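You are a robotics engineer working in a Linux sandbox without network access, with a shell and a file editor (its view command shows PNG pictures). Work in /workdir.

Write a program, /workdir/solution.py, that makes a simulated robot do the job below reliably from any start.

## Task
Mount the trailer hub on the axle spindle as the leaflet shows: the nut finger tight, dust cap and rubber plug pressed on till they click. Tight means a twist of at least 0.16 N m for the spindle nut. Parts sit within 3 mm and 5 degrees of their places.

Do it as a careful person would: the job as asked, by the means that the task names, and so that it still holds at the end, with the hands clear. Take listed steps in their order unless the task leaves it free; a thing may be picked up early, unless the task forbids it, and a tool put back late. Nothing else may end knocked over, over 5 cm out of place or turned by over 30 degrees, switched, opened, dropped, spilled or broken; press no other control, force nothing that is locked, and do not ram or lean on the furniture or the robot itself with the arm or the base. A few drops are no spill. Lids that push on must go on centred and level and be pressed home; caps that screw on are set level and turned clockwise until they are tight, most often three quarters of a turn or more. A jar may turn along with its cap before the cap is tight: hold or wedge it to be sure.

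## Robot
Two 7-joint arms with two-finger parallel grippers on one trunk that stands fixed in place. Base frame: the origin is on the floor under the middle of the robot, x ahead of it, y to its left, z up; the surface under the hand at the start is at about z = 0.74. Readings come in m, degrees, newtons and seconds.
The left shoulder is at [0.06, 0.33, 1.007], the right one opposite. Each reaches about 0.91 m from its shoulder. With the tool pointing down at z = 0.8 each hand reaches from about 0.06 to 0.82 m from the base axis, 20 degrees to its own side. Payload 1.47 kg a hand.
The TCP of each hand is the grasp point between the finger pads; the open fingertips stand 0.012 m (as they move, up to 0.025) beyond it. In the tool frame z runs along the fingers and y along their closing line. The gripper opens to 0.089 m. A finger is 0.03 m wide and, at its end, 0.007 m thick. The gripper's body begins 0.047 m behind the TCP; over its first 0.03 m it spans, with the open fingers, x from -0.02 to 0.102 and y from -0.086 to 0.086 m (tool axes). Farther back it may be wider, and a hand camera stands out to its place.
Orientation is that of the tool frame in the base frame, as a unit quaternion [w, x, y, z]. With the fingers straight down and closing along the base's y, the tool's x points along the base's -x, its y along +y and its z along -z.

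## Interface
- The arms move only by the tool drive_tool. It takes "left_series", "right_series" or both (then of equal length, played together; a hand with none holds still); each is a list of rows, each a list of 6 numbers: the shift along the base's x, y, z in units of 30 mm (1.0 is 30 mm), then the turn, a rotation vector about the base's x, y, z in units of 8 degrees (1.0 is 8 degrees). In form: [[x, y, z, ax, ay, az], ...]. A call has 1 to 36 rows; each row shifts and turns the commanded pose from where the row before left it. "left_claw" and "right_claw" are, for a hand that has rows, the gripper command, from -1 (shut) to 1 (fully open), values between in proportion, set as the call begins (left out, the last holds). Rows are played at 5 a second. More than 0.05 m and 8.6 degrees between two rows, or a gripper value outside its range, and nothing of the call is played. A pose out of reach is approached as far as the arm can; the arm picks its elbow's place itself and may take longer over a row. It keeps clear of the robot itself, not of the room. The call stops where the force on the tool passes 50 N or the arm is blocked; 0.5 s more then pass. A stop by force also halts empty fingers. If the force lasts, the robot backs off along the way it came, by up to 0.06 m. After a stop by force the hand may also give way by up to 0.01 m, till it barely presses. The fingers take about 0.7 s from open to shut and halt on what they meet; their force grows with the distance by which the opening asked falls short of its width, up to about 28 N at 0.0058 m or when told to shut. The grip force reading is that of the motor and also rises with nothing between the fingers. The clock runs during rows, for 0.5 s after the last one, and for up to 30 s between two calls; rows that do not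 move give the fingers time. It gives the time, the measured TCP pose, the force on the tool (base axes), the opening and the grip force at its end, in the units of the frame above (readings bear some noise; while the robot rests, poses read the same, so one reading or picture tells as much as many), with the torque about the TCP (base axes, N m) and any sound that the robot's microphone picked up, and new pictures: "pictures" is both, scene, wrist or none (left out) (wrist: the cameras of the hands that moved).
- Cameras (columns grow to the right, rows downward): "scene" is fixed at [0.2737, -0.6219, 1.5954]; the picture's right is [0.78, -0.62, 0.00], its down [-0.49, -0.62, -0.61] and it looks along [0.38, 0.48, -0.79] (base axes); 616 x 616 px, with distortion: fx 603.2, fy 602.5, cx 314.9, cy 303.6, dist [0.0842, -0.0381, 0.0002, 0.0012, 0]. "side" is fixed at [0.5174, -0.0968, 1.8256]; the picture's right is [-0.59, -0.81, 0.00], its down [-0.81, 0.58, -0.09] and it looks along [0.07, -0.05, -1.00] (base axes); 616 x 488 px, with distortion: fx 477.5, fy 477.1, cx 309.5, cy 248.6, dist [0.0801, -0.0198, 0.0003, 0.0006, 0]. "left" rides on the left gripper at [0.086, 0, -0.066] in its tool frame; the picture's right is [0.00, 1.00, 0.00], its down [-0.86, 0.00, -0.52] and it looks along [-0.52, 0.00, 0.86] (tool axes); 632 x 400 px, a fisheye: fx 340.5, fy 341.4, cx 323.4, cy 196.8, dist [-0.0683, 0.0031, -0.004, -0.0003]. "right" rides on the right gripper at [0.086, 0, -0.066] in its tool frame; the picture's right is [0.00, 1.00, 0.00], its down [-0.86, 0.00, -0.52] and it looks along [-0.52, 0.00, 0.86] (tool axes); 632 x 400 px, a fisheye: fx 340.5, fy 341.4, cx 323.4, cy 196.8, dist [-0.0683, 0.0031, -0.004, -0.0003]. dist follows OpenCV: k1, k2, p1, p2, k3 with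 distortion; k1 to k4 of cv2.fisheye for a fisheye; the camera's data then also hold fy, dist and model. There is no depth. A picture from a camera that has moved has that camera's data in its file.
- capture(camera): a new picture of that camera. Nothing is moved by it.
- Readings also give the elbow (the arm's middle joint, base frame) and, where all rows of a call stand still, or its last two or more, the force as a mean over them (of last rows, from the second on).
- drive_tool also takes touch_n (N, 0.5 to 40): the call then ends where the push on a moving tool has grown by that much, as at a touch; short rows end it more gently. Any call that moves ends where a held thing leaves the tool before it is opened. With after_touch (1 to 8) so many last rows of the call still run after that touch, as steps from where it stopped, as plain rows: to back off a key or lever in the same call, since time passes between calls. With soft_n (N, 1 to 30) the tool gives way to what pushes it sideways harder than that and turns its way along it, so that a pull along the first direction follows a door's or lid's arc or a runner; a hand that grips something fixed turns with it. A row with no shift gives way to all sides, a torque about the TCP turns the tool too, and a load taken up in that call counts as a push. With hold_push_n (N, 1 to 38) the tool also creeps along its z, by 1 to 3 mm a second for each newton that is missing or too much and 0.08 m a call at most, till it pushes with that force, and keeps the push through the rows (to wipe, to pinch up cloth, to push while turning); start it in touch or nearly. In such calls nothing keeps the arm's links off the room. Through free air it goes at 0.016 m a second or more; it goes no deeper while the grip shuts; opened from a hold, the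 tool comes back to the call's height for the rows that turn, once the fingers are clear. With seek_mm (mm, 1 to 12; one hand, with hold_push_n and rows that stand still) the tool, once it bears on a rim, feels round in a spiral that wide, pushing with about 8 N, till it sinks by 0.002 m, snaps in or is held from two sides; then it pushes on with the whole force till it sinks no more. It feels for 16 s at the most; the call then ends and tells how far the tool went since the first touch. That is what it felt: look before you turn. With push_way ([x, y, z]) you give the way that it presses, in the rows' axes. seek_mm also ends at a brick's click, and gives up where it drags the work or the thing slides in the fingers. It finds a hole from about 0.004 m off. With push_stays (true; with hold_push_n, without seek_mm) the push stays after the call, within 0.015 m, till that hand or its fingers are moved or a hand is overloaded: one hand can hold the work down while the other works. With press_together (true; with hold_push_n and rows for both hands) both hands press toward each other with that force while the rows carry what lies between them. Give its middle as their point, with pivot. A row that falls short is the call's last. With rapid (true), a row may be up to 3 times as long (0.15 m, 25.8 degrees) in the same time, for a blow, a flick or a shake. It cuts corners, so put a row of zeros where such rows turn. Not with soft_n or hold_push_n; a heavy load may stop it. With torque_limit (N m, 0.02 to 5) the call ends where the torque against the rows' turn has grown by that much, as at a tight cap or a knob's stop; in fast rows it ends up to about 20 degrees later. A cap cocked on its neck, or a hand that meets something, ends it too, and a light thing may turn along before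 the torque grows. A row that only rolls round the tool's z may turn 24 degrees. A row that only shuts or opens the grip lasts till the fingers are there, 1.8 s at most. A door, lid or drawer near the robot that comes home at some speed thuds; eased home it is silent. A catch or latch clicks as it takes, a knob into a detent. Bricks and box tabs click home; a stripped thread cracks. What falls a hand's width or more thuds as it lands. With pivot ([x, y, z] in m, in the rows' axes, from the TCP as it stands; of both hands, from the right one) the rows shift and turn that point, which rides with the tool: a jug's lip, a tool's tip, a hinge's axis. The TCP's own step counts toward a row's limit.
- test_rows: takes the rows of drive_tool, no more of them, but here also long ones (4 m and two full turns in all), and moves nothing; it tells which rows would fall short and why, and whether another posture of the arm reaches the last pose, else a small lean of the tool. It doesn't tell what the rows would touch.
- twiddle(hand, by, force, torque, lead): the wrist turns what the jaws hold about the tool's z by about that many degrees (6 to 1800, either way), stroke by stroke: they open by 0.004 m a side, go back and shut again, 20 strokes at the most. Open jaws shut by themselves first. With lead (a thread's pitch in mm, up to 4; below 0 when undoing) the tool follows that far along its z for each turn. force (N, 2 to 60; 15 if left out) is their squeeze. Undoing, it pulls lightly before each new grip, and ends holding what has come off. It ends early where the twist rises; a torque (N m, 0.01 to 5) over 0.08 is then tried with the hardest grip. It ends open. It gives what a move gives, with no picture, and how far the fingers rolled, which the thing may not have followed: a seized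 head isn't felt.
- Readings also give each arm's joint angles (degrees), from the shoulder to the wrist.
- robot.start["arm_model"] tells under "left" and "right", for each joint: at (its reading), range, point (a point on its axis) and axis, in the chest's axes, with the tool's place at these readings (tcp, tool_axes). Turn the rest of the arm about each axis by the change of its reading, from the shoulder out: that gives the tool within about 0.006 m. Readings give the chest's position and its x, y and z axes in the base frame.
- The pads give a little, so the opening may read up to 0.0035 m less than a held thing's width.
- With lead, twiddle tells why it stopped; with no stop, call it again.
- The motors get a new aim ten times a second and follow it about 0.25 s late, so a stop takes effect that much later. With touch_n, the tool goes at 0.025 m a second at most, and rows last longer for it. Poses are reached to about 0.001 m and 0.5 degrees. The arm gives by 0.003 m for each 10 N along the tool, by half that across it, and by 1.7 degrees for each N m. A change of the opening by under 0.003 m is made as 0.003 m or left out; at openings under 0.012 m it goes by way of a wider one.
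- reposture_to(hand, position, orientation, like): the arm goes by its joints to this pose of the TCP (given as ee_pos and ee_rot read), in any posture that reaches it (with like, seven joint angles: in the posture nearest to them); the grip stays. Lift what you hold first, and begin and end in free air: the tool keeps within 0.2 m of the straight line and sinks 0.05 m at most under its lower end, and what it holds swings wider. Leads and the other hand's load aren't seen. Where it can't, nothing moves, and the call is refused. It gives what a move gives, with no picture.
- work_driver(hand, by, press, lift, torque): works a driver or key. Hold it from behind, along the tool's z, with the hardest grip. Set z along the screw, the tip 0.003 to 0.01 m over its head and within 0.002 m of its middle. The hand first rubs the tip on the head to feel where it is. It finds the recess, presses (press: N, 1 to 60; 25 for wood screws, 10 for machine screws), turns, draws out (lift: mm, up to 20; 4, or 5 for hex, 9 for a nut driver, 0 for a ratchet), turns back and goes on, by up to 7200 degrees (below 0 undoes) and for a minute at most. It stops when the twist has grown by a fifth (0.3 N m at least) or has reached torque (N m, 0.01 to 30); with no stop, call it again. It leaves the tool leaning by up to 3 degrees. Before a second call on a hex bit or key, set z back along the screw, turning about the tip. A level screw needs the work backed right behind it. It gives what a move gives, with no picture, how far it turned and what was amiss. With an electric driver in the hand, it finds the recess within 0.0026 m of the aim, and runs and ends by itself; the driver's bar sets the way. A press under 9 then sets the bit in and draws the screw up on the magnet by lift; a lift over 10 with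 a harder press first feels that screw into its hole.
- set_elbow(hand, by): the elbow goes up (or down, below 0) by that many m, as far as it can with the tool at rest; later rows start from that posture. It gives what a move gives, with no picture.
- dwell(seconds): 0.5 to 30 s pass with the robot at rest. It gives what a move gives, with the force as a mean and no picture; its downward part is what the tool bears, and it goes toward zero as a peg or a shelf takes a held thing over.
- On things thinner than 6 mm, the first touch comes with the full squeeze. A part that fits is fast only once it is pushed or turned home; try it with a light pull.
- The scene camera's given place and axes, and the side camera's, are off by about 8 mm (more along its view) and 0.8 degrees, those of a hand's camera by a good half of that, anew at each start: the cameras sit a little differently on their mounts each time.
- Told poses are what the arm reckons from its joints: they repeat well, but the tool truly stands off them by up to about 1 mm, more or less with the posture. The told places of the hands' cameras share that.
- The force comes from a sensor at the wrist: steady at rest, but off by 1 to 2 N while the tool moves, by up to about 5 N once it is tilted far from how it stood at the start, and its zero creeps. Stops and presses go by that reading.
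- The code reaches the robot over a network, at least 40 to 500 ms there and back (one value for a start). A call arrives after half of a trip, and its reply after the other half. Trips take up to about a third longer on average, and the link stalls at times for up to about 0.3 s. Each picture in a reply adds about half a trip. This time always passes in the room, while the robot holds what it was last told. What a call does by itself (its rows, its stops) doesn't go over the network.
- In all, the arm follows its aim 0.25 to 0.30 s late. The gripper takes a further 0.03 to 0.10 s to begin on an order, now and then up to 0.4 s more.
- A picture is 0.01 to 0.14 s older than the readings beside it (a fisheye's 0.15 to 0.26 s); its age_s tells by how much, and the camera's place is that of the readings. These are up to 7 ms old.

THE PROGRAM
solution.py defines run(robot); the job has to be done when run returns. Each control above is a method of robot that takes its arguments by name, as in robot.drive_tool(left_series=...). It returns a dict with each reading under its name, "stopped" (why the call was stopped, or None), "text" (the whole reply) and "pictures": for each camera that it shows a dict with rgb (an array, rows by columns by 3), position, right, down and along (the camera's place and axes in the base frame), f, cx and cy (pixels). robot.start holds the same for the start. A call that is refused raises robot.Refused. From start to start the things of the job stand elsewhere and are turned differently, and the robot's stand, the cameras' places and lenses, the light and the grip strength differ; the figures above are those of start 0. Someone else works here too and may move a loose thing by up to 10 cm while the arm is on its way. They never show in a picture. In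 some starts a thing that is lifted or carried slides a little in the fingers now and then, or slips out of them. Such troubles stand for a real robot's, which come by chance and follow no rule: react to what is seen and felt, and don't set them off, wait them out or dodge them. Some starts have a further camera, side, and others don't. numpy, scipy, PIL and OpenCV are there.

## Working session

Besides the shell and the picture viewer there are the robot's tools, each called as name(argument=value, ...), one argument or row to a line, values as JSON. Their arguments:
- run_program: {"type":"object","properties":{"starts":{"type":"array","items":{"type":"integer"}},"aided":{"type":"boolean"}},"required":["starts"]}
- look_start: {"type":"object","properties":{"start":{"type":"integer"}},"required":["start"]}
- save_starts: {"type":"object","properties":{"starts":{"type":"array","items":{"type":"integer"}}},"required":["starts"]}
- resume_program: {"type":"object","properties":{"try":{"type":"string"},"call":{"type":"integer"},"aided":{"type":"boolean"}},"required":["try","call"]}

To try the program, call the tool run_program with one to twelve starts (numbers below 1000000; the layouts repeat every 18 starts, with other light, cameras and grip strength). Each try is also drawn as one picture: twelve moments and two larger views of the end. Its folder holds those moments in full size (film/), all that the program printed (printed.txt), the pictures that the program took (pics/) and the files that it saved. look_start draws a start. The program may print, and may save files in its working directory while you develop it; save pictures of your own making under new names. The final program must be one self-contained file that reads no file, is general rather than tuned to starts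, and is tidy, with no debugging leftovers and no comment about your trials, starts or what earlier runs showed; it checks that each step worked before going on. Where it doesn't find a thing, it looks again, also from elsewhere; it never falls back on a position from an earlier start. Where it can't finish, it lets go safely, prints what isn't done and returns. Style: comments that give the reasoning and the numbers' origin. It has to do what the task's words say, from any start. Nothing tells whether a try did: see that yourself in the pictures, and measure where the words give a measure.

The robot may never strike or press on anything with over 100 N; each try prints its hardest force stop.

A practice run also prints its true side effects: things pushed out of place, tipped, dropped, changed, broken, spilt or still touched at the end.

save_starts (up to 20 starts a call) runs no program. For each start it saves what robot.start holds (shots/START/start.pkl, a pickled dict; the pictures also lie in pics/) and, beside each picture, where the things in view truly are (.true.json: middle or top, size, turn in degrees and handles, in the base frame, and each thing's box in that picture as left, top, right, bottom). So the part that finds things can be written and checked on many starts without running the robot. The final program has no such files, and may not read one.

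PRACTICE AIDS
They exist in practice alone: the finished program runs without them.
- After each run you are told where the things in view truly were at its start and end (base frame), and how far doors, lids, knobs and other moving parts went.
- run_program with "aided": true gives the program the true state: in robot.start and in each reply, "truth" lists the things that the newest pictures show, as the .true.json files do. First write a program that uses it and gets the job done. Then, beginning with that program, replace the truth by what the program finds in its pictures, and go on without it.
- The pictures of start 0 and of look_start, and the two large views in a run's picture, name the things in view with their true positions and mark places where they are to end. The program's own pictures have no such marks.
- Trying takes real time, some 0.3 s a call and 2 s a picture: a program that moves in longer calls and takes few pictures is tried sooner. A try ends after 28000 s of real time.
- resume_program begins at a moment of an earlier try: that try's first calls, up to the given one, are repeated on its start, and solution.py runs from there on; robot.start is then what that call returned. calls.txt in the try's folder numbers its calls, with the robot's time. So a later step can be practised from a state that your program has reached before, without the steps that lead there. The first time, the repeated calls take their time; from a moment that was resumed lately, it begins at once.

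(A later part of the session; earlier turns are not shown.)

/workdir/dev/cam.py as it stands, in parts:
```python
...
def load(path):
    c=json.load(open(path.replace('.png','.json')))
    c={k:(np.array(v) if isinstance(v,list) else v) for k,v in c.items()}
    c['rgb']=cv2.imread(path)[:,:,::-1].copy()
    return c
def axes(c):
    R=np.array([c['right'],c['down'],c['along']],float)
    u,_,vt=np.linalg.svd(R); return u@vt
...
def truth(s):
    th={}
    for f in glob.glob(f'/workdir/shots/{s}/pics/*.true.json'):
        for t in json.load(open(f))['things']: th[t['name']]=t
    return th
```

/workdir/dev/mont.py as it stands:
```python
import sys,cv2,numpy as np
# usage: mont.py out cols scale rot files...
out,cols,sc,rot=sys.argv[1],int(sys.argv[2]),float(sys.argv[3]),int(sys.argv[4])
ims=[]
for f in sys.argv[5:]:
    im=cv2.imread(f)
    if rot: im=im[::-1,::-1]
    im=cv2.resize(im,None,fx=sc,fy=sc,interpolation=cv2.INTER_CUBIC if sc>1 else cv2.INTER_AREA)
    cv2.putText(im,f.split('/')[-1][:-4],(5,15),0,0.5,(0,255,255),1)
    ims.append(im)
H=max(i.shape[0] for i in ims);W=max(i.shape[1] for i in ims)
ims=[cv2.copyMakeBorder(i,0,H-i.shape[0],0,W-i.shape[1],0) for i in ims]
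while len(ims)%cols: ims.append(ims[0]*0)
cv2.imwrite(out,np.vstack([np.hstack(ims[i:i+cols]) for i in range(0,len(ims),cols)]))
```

View /workdir/v/a.png

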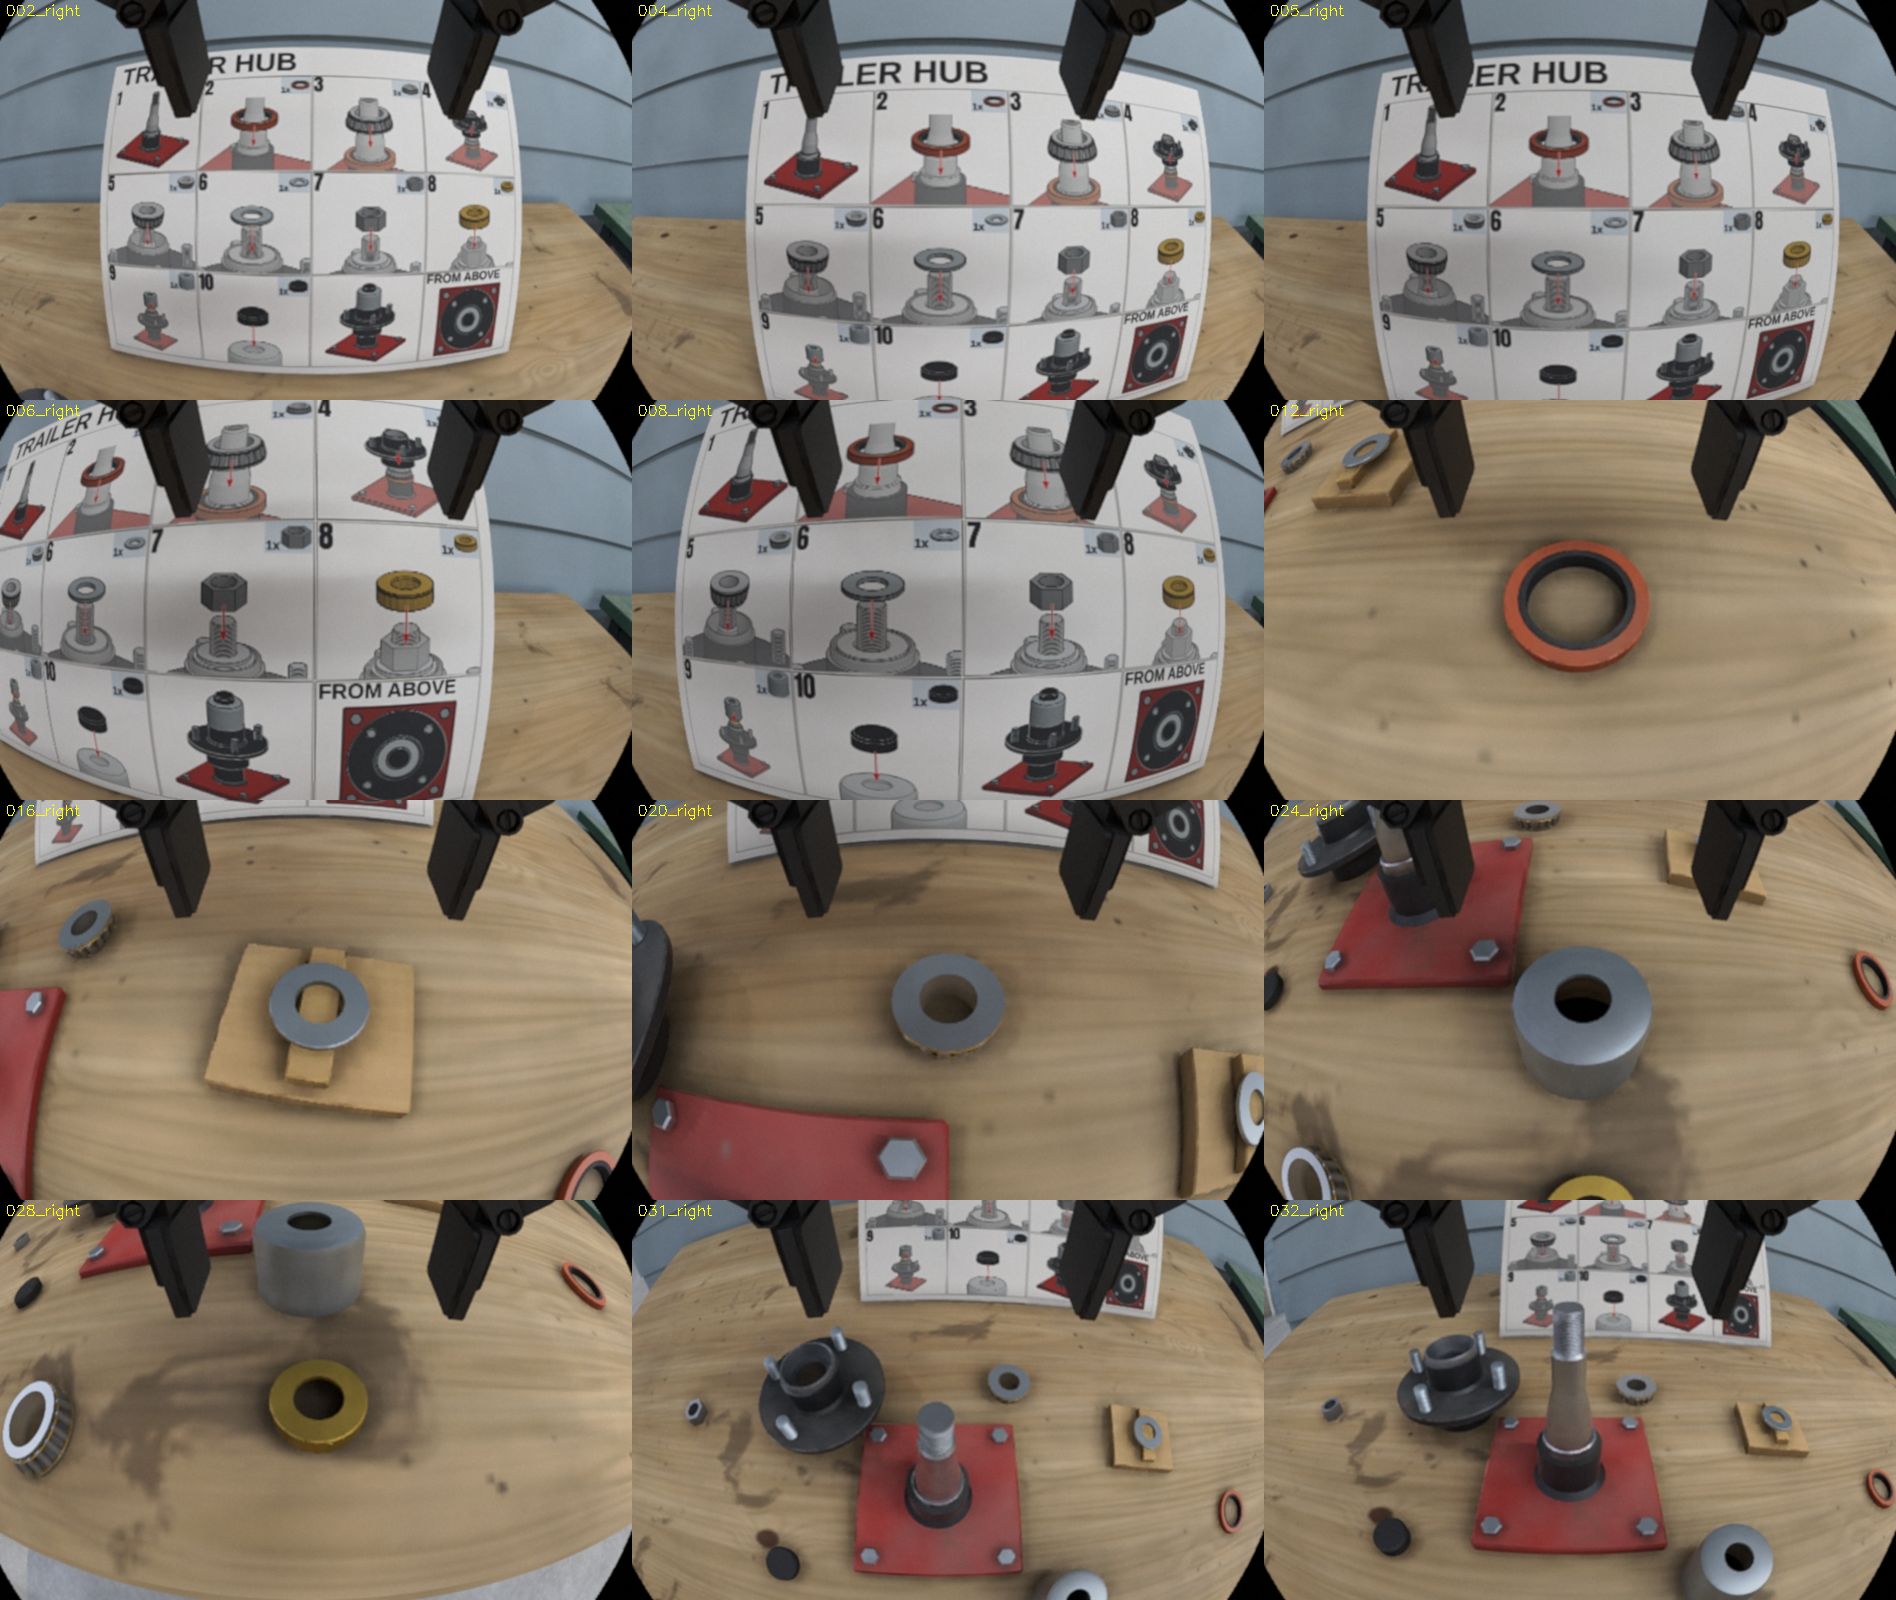

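```bash
mkdir -p /workdir/src && cd /workdir && cat > src/a_vision.py <<'E'
import numpy as np
import cv2
from scipy.optimize import least_squares
from scipy.spatial.transform import Rotation


def grid(centre, half, res):
    """The x, y of every cell of a map that reaches `half` to each side of `centre`."""
    nx, ny = np.round(np.broadcast_to(half, 2) / res).astype(int)
    cells = np.meshgrid(np.arange(-nx, nx + 1), np.arange(-ny, ny + 1))
    return np.asarray(centre)[:2] + res * np.stack(cells, -1)


def at_height(xy, z):
    xy = np.asarray(xy, float)[..., :2]
    return np.concatenate([xy, np.broadcast_to(z, xy.shape[:-1])[..., None]], -1)


class View:
    """One picture of a hand's fisheye camera."""

    def __init__(self, picture):
        self.rgb = np.ascontiguousarray(picture["rgb"])
        self.focal = np.array([picture["f"], picture["fy"]])
        self.middle = np.array([picture["cx"], picture["cy"]])
        self.dist = np.array(picture["dist"], float)
        self.told_place = np.array(picture["position"], float)
        self.told_axes = Rotation.from_matrix([picture[k] for k in ("right", "down", "along")]).as_matrix()
        self.correct(np.zeros(6))

    def correct(self, mount):
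        self.place = self.told_place + mount[:3] @ self.told_axes
        self.axes = Rotation.from_rotvec(-mount[3:6]).as_matrix() @ self.told_axes

    def project(self, points):
        q = (points - self.place) @ self.axes.T
        r = np.hypot(q[..., 0], q[..., 1]) + 1e-12
        t = np.minimum(np.arctan2(r, q[..., 2]), 1.4)
        bent = t * np.polyval(np.r_[self.dist[::-1], 1], t * t)
        return self.middle + self.focal * q[..., :2] * (bent / r)[..., None]

    def bearings(self, pixels):
        flat = ((pixels - self.middle) / self.focal).reshape(-1, 1, 2)
        return at_height(cv2.fisheye.undistortPoints(flat, np.eye(3), self.dist)[:, 0], 1.0)

    def on_plane(self, bearings, z):
        rays = bearings @ self.axes
        return self.place + rays * ((z - self.place[2]) / rays[:, 2:])

    def sample(self, image, points):
        uv = self.project(points).astype(np.float32)
        return cv2.remap(image, uv[..., 0], uv[..., 1], cv2.INTER_CUBIC)
E
cat > /tmp/t2.py <<'E'
import sys,glob,time; sys.path[:0]=['/workdir/dev','/workdir/src']
import cam
from a_vision import *
def feats(v,z=0.74):
    c=v.on_plane(np.array([[0,-0.1,1.]]),z)[0]
    G=grid(c,0.30,0.0008); P=at_height(G,z)
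    im=v.sample(v.rgb,P); g=cv2.cvtColor(im,cv2.COLOR_RGB2GRAY)
    f=im.astype(float)+1; wood=(f[...,0]/f[...,2]>1.25)&(f[...,0]/f[...,1]<1.45)&(g>50)
    m=cv2.erode(wood.astype(np.uint8),np.ones((13,13)))
    k,d=cv2.SIFT_create(1500,contrastThreshold=0.008).detectAndCompute(g,m)
    Q=at_height(G[0,0]+0.0008*np.array([q.pt for q in k]),z)
    return Q,d,v.project(Q)
def calib(vs):
    F=[feats(v) for v in vs]; M=[]
    for i in range(len(vs)):
        for j in range(i):
            ms=cv2.BFMatcher().knnMatch(F[i][1],F[j][1],k=2)
            ab=np.array([(a.queryIdx,a.trainIdx) for a,b in ms if a.distance<0.75*b.distance and np.linalg.norm(F[i][0][a.queryIdx]-F[j][0][a.trainIdx])<0.04])
            if len(ab)>5: M.append((vs[i],vs[j],vs[i].bearings(F[i][2][ab[:,0]]),F[j][2][ab[:,1]]))
    def res(x):
        for v in vs: v.correct(x)
        return np.concatenate([(b.project(a.on_plane(r,x[6]))-uv).ravel() for a,b,r,uv in M])
    x=np.r_[np.zeros(6),0.74]
    for loss,fs in (('soft_l1',2),('cauchy',0.6)):
        s=least_squares(res,x,loss=loss,f_scale=fs,x_scale=0.01,max_nfev=30); x=s.x
    r=res(x); good=abs(r)<1.5
    cov=np.linalg.inv(s.jac.T@s.jac)*0.3
    return x,'pairs %d n %d good %d med %.2f'%(len(M),len(r),good.sum(),np.median(abs(r))),np.sqrt(np.diag(cov))
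if __name__=='__main__':
  import pickle; out={}
  for s in range(108,120):
    for h in('right','left'):
        fs=sorted(glob.glob(f'/workdir/runs/011_start{s}/pics/*_{h}.png'))[1:]
        vs=[View(cam.load(f)) for f in fs]; t=time.time()
        x,msg,sd=calib(vs); out[s,h]=x
        print(s,h[0],msg,(x[:3]*1000).round(1),np.degrees(x[3:6]).round(2),x[6].round(4),'sd',(sd*1000).round(2)[[0,1,2,6]],'%.1fs'%(time.time()-t))
  pickle.dump(out,open('/workdir/dev/cal.pkl','wb'))
E
python3 /tmp/t2.py
```

```text
108 r pairs 28 n 4274 good 3725 med 0.35 [ 3.6 -2.7  7.3] [ 0.23 -0.25 -0.03] 0.7391 sd [0.08 0.09 0.06 0.06] 1.5s
108 l pairs 28 n 7370 good 6832 med 0.31 [1.5 0.6 4.4] [ 0.19  0.17 -0.43] 0.7392 sd [0.06 0.07 0.04 0.04] 1.4s
109 r pairs 27 n 2516 good 2024 med 0.50 [ 2.2 -0.7  8. ] [ 0.01 -0.15 -0.  ] 0.7391 sd [0.12 0.12 0.08 0.08] 1.6s
109 l pairs 28 n 4150 good 3800 med 0.35 [-2.8  0.9  3.2] [-0.37 -0.36 -0.39] 0.7396 sd [0.09 0.11 0.07 0.06] 1.4s
110 r pairs 28 n 4130 good 3538 med 0.36 [0.5 6.2 5.2] [ 0.27 -0.01  0.1 ] 0.7395 sd [0.09 0.1  0.06 0.05] 1.6s
110 l pairs 28 n 6228 good 5768 med 0.32 [ 3.5 -0.5  1.9] [-0.5   0.   -0.41] 0.7397 sd [0.07 0.08 0.05 0.05] 1.7s
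111 r pairs 28 n 3698 good 2957 med 0.54 [ 2.9  2.  -6.5] [-0.3   0.15  0.28] 0.7388 sd [0.11 0.12 0.07 0.07] 1.6s
111 l pairs 28 n 10256 good 9420 med 0.43 [-3.4  2.1 -9.6] [-0.03 -0.49  0.19] 0.7386 sd [0.19 0.16 0.09 0.18] 1.6s
112 r pairs 27 n 1468 good 1156 med 0.48 [ 5.  -2.7  4. ] [-0.28  0.65  0.2 ] 0.7399 sd [0.16 0.16 0.11 0.1 ] 1.8s
112 l pairs 28 n 7448 good 6869 med 0.30 [1.5 0.5 8.8] [ 0.31 -0.08 -0.25] 0.74 sd [0.06 0.07 0.04 0.04] 1.8s
113 r pairs 27 n 3682 good 2965 med 0.55 [2.7 0.4 0.5] [ 0.18  0.17 -0.66] 0.7395 sd [0.1  0.12 0.09 0.07] 1.5s
113 l pairs 28 n 4692 good 4051 med 0.43 [ 6.1 -0.5 -4.8] [-0.   -0.21 -0.52] 0.7395 sd [0.09 0.1  0.07 0.06] 1.6s
114 r pairs 28 n 2368 good 1761 med 0.76 [ -4.   -2.1 -10. ] [ 0.15  0.54 -0.06] 0.7414 sd [0.16 0.19 0.11 0.1 ] 1.6s
114 l pairs 28 n 4476 good 3989 med 0.37 [1.3 1.  9.5] [ 0.19  0.11 -0.23] 0.7396 sd [0.09 0.1  0.06 0.06] 1.3s
115 r pairs 28 n 5200 good 4679 med 0.30 [-2.8  2.8  6.9] [-0.29 -0.03  0.23] 0.7401 sd [0.07 0.08 0.05 0.05] 1.4s
115 l pairs 28 n 6850 good 6504 med 0.31 [-2.1  5.4 11.7] [ 0.05 -0.12  0.08] 0.7406 sd [0.06 0.07 0.04 0.05] 1.4s
116 r pairs 28 n 3912 good 3387 med 0.43 [-4.5 -3.  -4.8] [-0.07  0.16 -0.33] 0.7396 sd [0.09 0.1  0.07 0.06] 1.5s
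116 l pairs 28 n 6216 good 5739 med 0.29 [-0.3  1.8 -5.5] [0.51 0.22 0.7 ] 0.7401 sd [0.07 0.08 0.05 0.05] 1.5s
117 r pairs 27 n 2708 good 2173 med 0.58 [-0.9  2.2 -7.4] [ 0.38 -0.23  0.14] 0.7396 sd [0.13 0.14 0.1  0.08] 1.7s
117 l pairs 28 n 5688 good 5048 med 0.41 [ 2.8 -4.1 -7.5] [-0.38  0.14  0.3 ] 0.7402 sd [0.08 0.09 0.06 0.05] 1.6s
118 r pairs 27 n 2550 good 2005 med 0.50 [ 1.1 -2.7  1.8] [ 0.31 -0.25 -0.05] 0.7396 sd [0.12 0.14 0.09 0.08] 1.6s
118 l pairs 28 n 5338 good 5050 med 0.31 [ 2.7  2.8 -0.6] [-0.68  0.12 -0.28] 0.74 sd [0.07 0.08 0.05 0.05] 1.5s
119 r pairs 28 n 3584 good 2963 med 0.45 [ 1.1  3.4 -4.2] [ 0.28 -0.02 -0.14] 0.7405 sd [0.1  0.1  0.07 0.07] 1.6s
119 l pairs 27 n 4886 good 4628 med 0.35 [-1.   2.8 -5.4] [-0.34 -0.07 -0.09] 0.7396 sd [0.09 0.1  0.06 0.06] 1.5s
```

```bash
cd /workdir && cat > /tmp/t3.py <<'E'
import sys,glob,time,pickle; sys.path[:0]=['/workdir/dev','/workdir/src']
import cam
from a_vision import *
cal=pickle.load(open('/workdir/dev/cal.pkl','rb'))
def views(s):
    out=[]
    for h in('right','left'):
        for f in sorted(glob.glob(f'/workdir/runs/011_start{s}/pics/*_{h}.png'))[1:]:
            v=View(cam.load(f)); v.correct(cal[s,h]); out.append(v)
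            v.log=np.log(v.rgb.astype(np.float32)+8)
            m=np.zeros(v.rgb.shape[:2],np.float32); m[4:-4,25:-25]=1
            cv2.fillPoly(m,[np.array([[150,275],[215,272],[205,345],[180,400],[60,400],[120,340]]),np.array([[500,275],[435,272],[445,345],[470,400],[600,400],[530,340]])],0)
            v.mask=m
    return out
def mosaic(vs,c,half,res,z):
    G=grid(c,half,res); P=at_height(G,z); acc=0;U=0;W=1e-6
    for v in vs:
        uv=v.project(P).astype(np.float32)
        L=cv2.remap(v.log,uv[...,0],uv[...,1],cv2.INTER_LINEAR); m=cv2.remap(v.mask,uv[...,0],uv[...,1],cv2.INTER_NEAREST)
        d=P-v.place; n=np.linalg.norm(d,axis=-1); w=(m*(d[...,2]/n)**4/n**2).astype(np.float32)
        gx=cv2.Sobel(L,-1,1,0)/8; gy=cv2.Sobel(L,-1,0,1)/8
        e=(gx*gx+gy*gy).sum(-1)+0.06**2
        u=np.stack([(gx*gx-gy*gy).sum(-1),2*(gx*gy).sum(-1)],-1)/e[...,None]
        acc=acc+L*w[...,None]; U=U+u*w[...,None]; W=W+w
    return acc/W[...,None],U/W[...,None],W
if __name__=='__main__':
  ims=[]
  for s in map(int,sys.argv[1:]):
    vs=views(s); t=time.time()
    L,U,W=mosaic(vs,(0.58,-0.08),(0.34,0.66),0.001,0.755); print(time.time()-t)
    a=np.clip(np.exp(L)-8,0,255).astype(np.uint8)[...,::-1]
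    b=np.repeat(np.clip(np.linalg.norm(U,axis=-1)*255,0,255).astype(np.uint8)[...,None],3,-1)
    ims.append(np.hstack([a.transpose(1,0,2)[::-1,::-1]]));
    if len(sys.argv)==2: ims.append(b.transpose(1,0,2)[::-1,::-1])
  cv2.imwrite('/workdir/v/a.png',np.vstack(ims))
E
python3 /tmp/t3.py 118
```

```text
4.11025595664978
```

View /workdir/v/a.png

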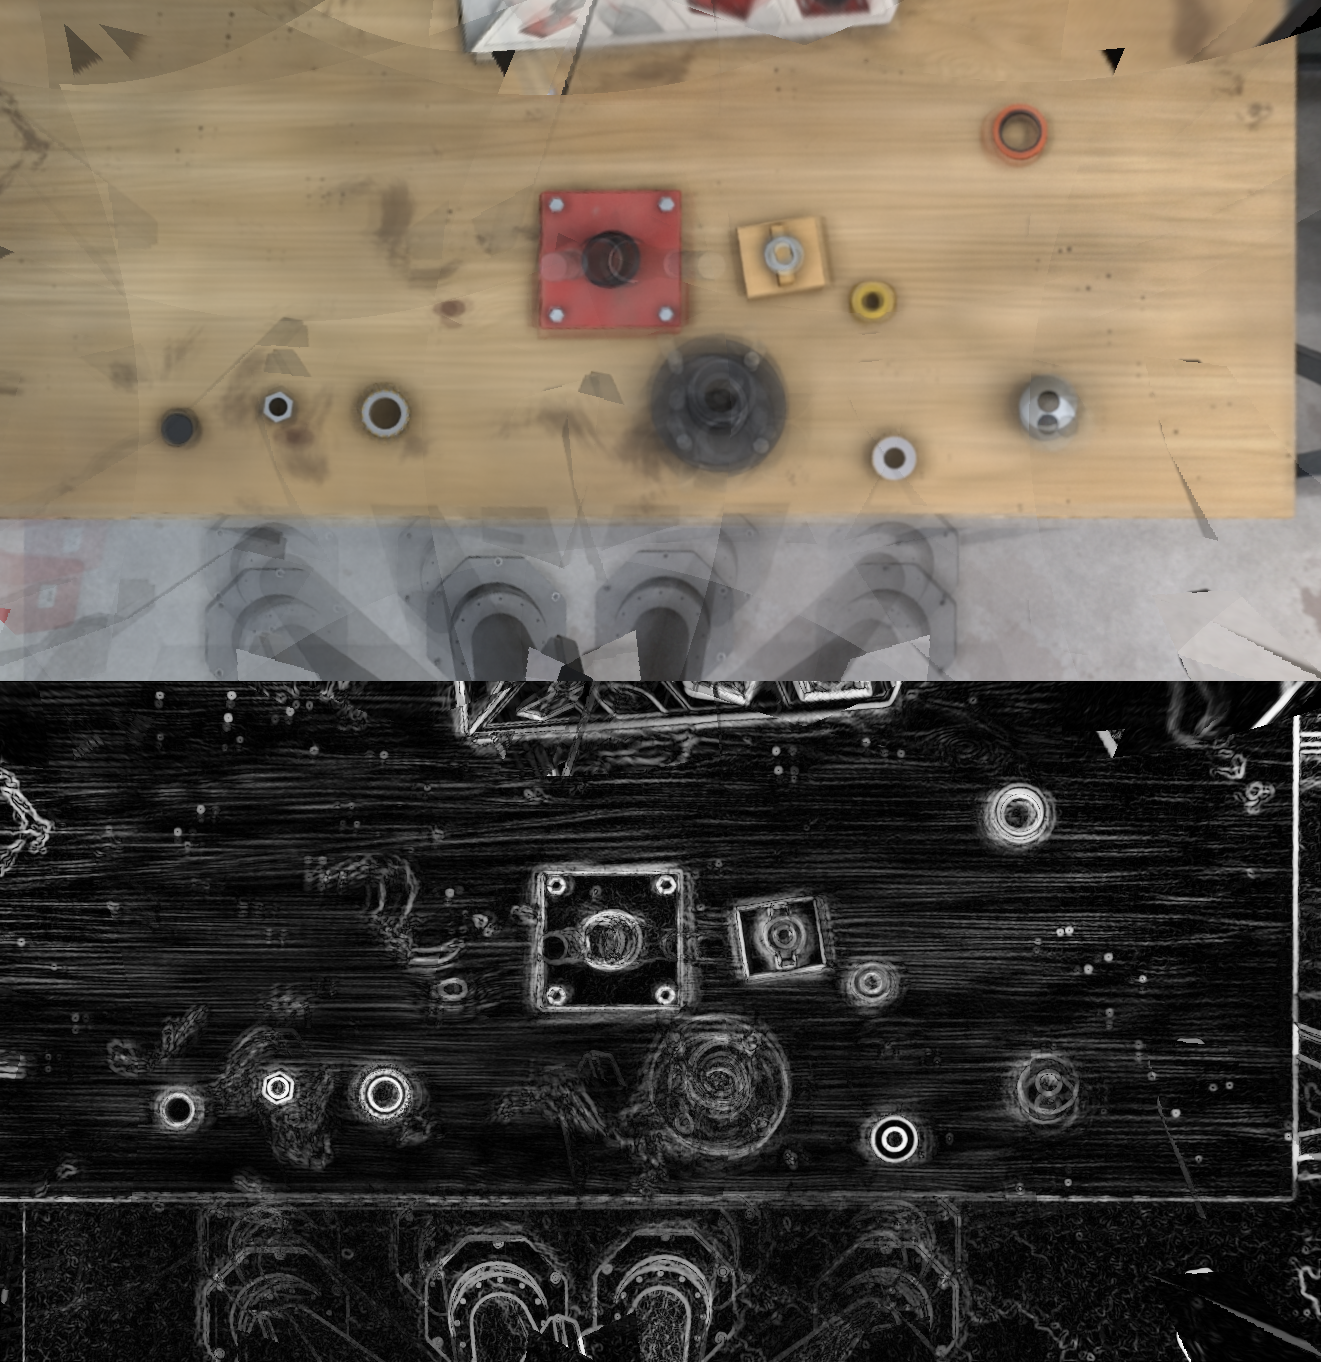

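```bash
cd /workdir && for r in 005 008 009 010; do echo $r $(ls runs/${r}_start0/pics | grep -E 'left|right' | grep png | tr '\n' ' '); done; python3 dev/mont.py v/a.png 5 0.6 1 $(ls runs/005_start0/pics/*.png runs/008_start0/pics/*.png runs/009_start0/pics/*.png runs/010_start0/pics/*.png| grep -v '000_' | grep -E 'left|right' | awk 'NR%1==0' | head -35)
```

```text
005 000_left.png 000_right.png 005_right.png 006_right.png 009_right.png 011_right.png 014_right.png 015_right.png 019_right.png 021_right.png 023_right.png 025_right.png 028_right.png 029_right.png 034_left.png 035_left.png 037_left.png 042_left.png 044_left.png 046_left.png 047_left.png
008 056_right.png 061_right.png 062_right.png 065_right.png 070_right.png 074_right.png 075_right.png 077_right.png 080_right.png 086_left.png 090_left.png 092_left.png 096_left.png 099_left.png
009 100_left.png 105_left.png 110_left.png 117_right.png 120_right.png 121_right.png 122_right.png 125_right.png
010 127_right.png 131_right.png 134_right.png 135_right.png 137_right.png 139_right.png 147_right.png 151_right.png 154_right.png 155_right.png 156_right.png 158_right.png 166_right.png
```

View /workdir/v/a.png

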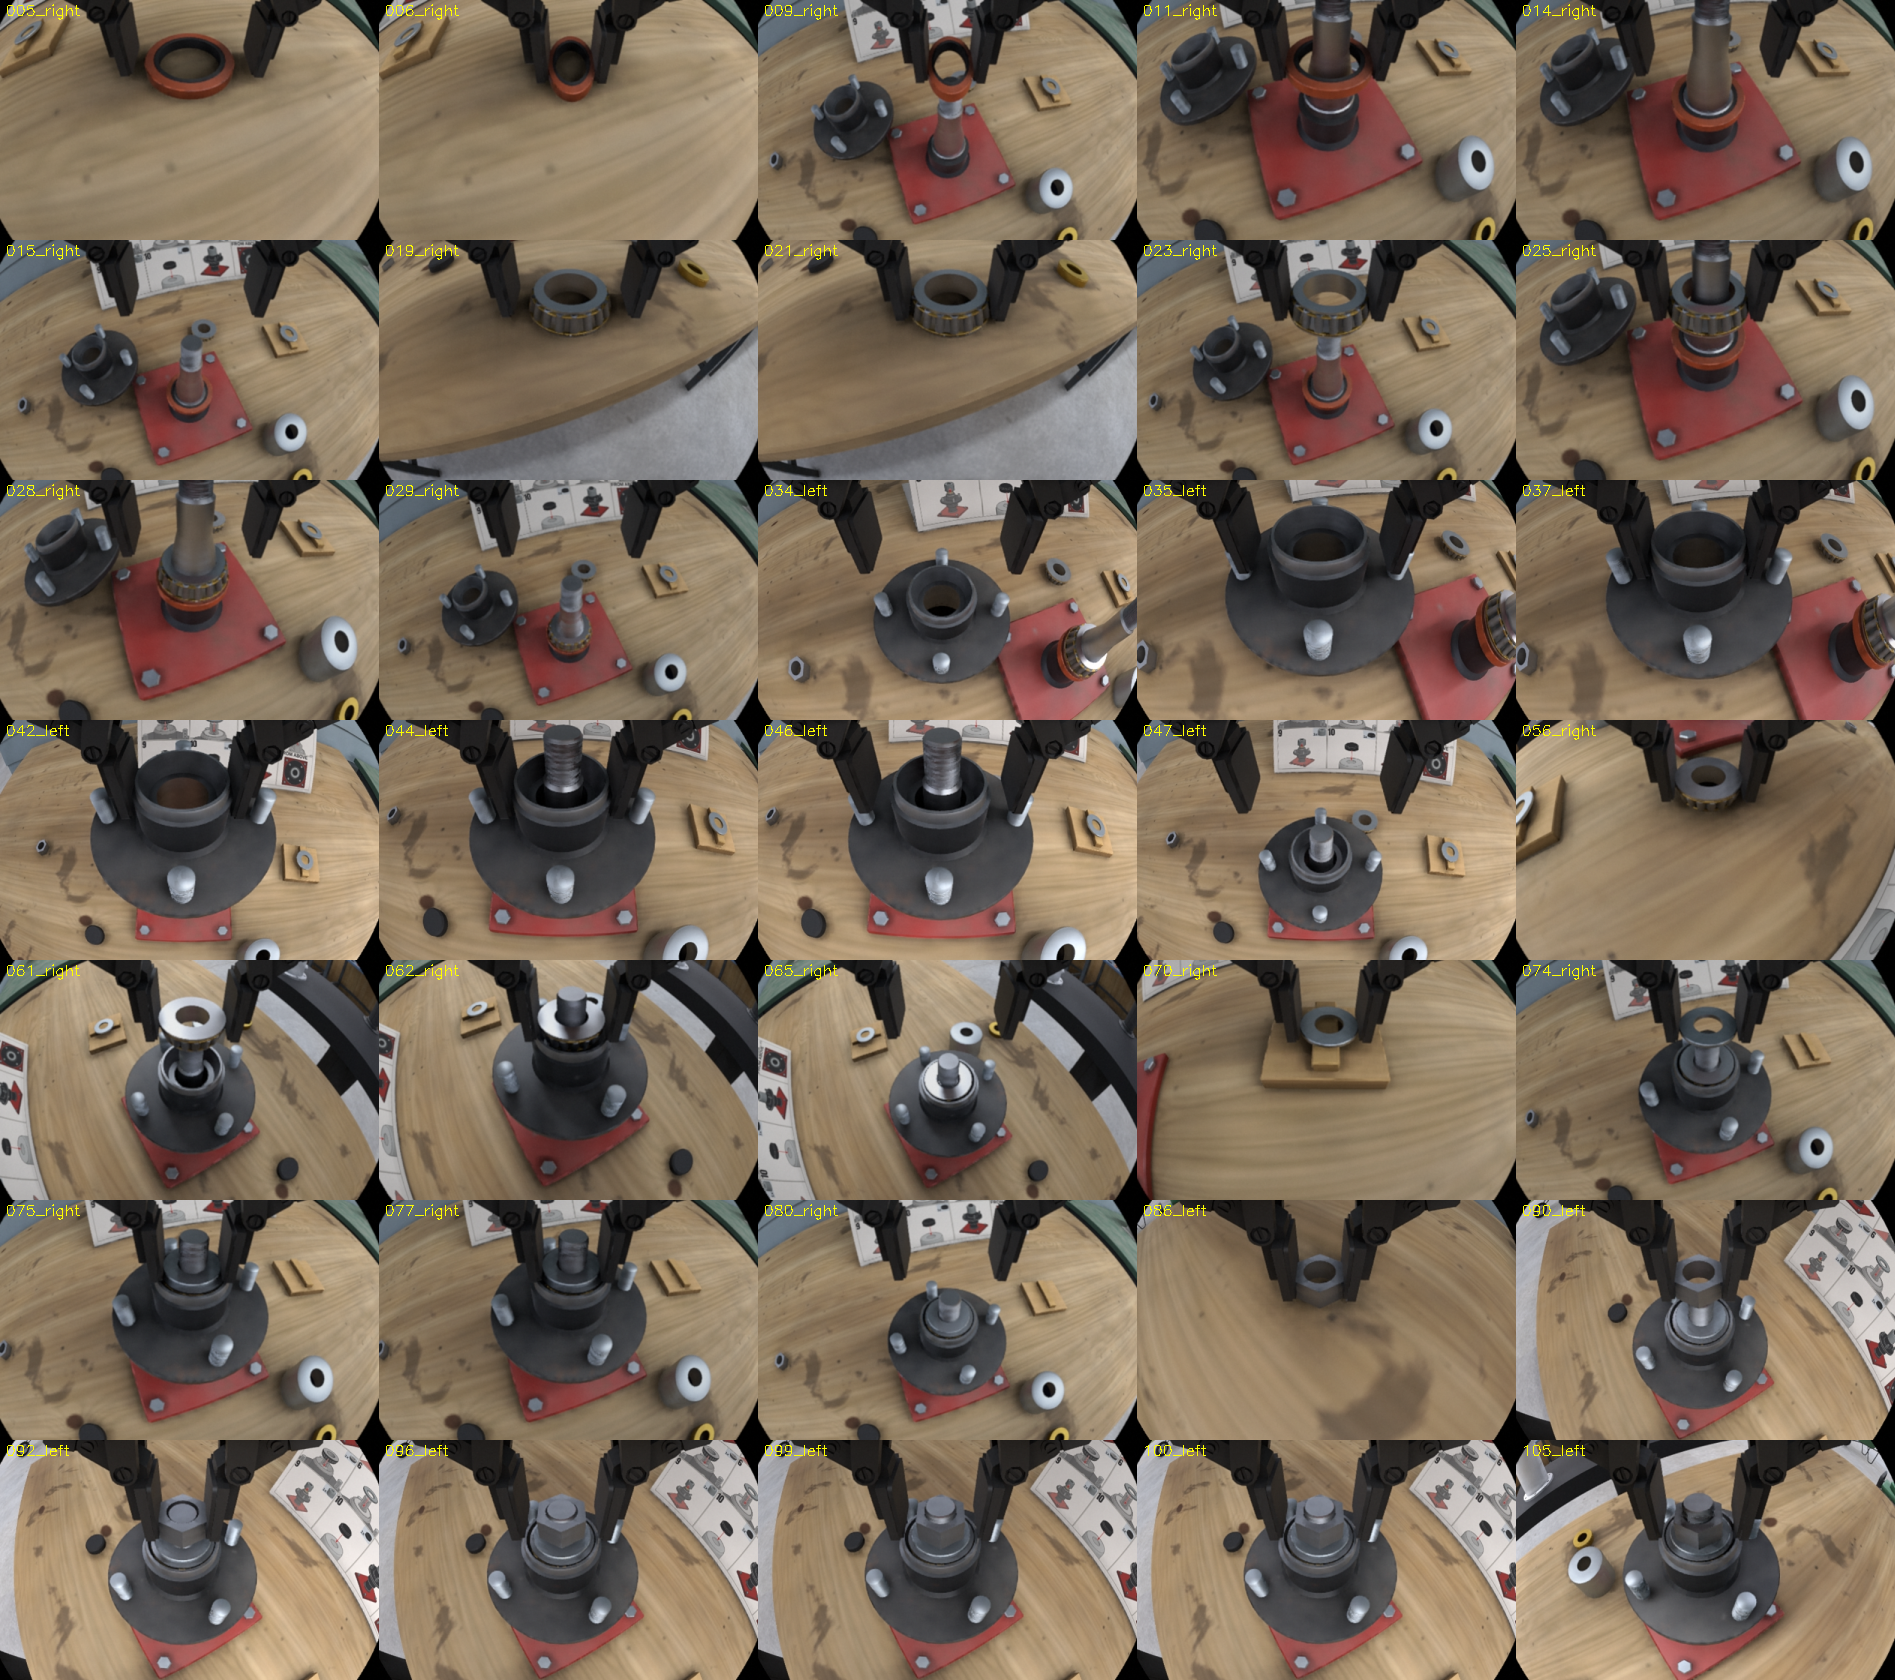

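```bash
cd /workdir && cat > /tmp/t4.py <<'E'
import sys; sys.path.insert(0,'/tmp')
from t3 import *
N=['grease seal','large bearing','trailer hub','small bearing','thrust washer','spindle nut','nut retainer','dust cap','grease plug']
ang=np.linspace(0,2*np.pi,72,endpoint=False); D=np.c_[np.cos(ang),np.sin(ang)]
R=np.arange(0,0.07,0.00025); Z=np.arange(0,0.085,0.001)
acc={n:np.zeros((len(Z),len(R))) for n in N}; cnt={n:0 for n in N}
for s in (108,109,110,112,113,115,116,117,118,119):
    vs=views(s); T=cam.truth(s%18)
    for n in N:
        c=np.array(T[n]['centre'][:2])
        for v in vs:
            d=np.r_[c,0.75]-v.place
            uv=v.project(np.r_[c,0.75]).astype(int)
            if np.hypot(*d[:2])>-d[2]*0.8 or not(40<uv[0]<590 and 40<uv[1]<260): continue
            for i,z in enumerate(Z):
                S=v.sample(v.log,at_height(c+R[:,None,None]*D,0.74+z))
                g=np.linalg.norm(np.gradient(S,axis=0),axis=-1)
                acc[n][i]+=np.sqrt(g).mean(1)
            cnt[n]+=1
ims=[]
for n in N:
    a=(acc[n]/cnt[n])**2; a=(a/a.max()*255).astype(np.uint8)[::-1]
    im=cv2.applyColorMap(cv2.resize(a,None,fx=2,fy=4,interpolation=cv2.INTER_LINEAR),cv2.COLORMAP_JET)
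    for r in range(0,70,10): cv2.line(im,(r*8,0),(r*8,im.shape[0]),(255,255,255),1)
    for z in range(0,85,10): cv2.line(im,(0,im.shape[0]-2-z*4),(im.shape[1],im.shape[0]-2-z*4),(255,255,255),1)
    cv2.putText(im,n+' %d'%cnt[n],(330,25),0,0.6,(255,255,255),2); ims.append(im)
    from scipy.ndimage import maximum_filter
    A=acc[n]/cnt[n]; pk=np.argwhere((A==maximum_filter(A,(7,9)))&(A>0.6*A.max()))
    print(n,[(round(R[j]*1000,1),round(Z[i]*1000),round(A[i,j]**2,3)) for i,j in pk])
cv2.imwrite('/workdir/v/a.png',np.vstack([np.hstack(ims[i:i+3]) for i in (0,3,6)]))
E
python3 /tmp/t4.py | sed 's/np.float64//g'
```

```text
grease seal [((20.8), 5, (0.097)), ((28.5), 6, (0.046)), ((15.8), 14, (0.054)), ((0.5), 30, (0.045)), ((2.8), 33, (0.046)), ((0.0), 37, (0.043))]
large bearing [((25.5), 2, (0.056)), ((13.8), 5, (0.056)), ((23.5), 14, (0.083)), ((15.2), 16, (0.151))]
trailer hub [((0.8), 8, (0.048)), ((0.0), 37, (0.051)), ((64.0), 40, (0.062)), ((8.5), 42, (0.05)), ((3.5), 43, (0.047)), ((5.8), 46, (0.049)), ((0.0), 47, (0.052)), ((2.5), 49, (0.047)), ((11.8), 49, (0.055)), ((0.0), 51, (0.049)), ((21.2), 59, (0.051)), ((14.2), 63, (0.109)), ((28.2), 70, (0.095)), ((22.8), 77, (0.129)), ((25.2), 77, (0.089))]
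small bearing [((22.0), 14, (0.047)), ((10.0), 15, (0.102))]
thrust washer [((14.0), 11, (0.033)), ((19.2), 23, (0.053)), ((8.8), 24, (0.073)), ((0.0), 36, (0.046))]
spindle nut [((0.8), 0, (0.07)), ((11.5), 8, (0.067)), ((8.5), 15, (0.185))]
nut retainer [((8.8), 10, (0.145)), ((18.8), 10, (0.06))]
dust cap [((10.0), 41, (0.235))]
grease plug [((16.0), 10, (0.102))]
```

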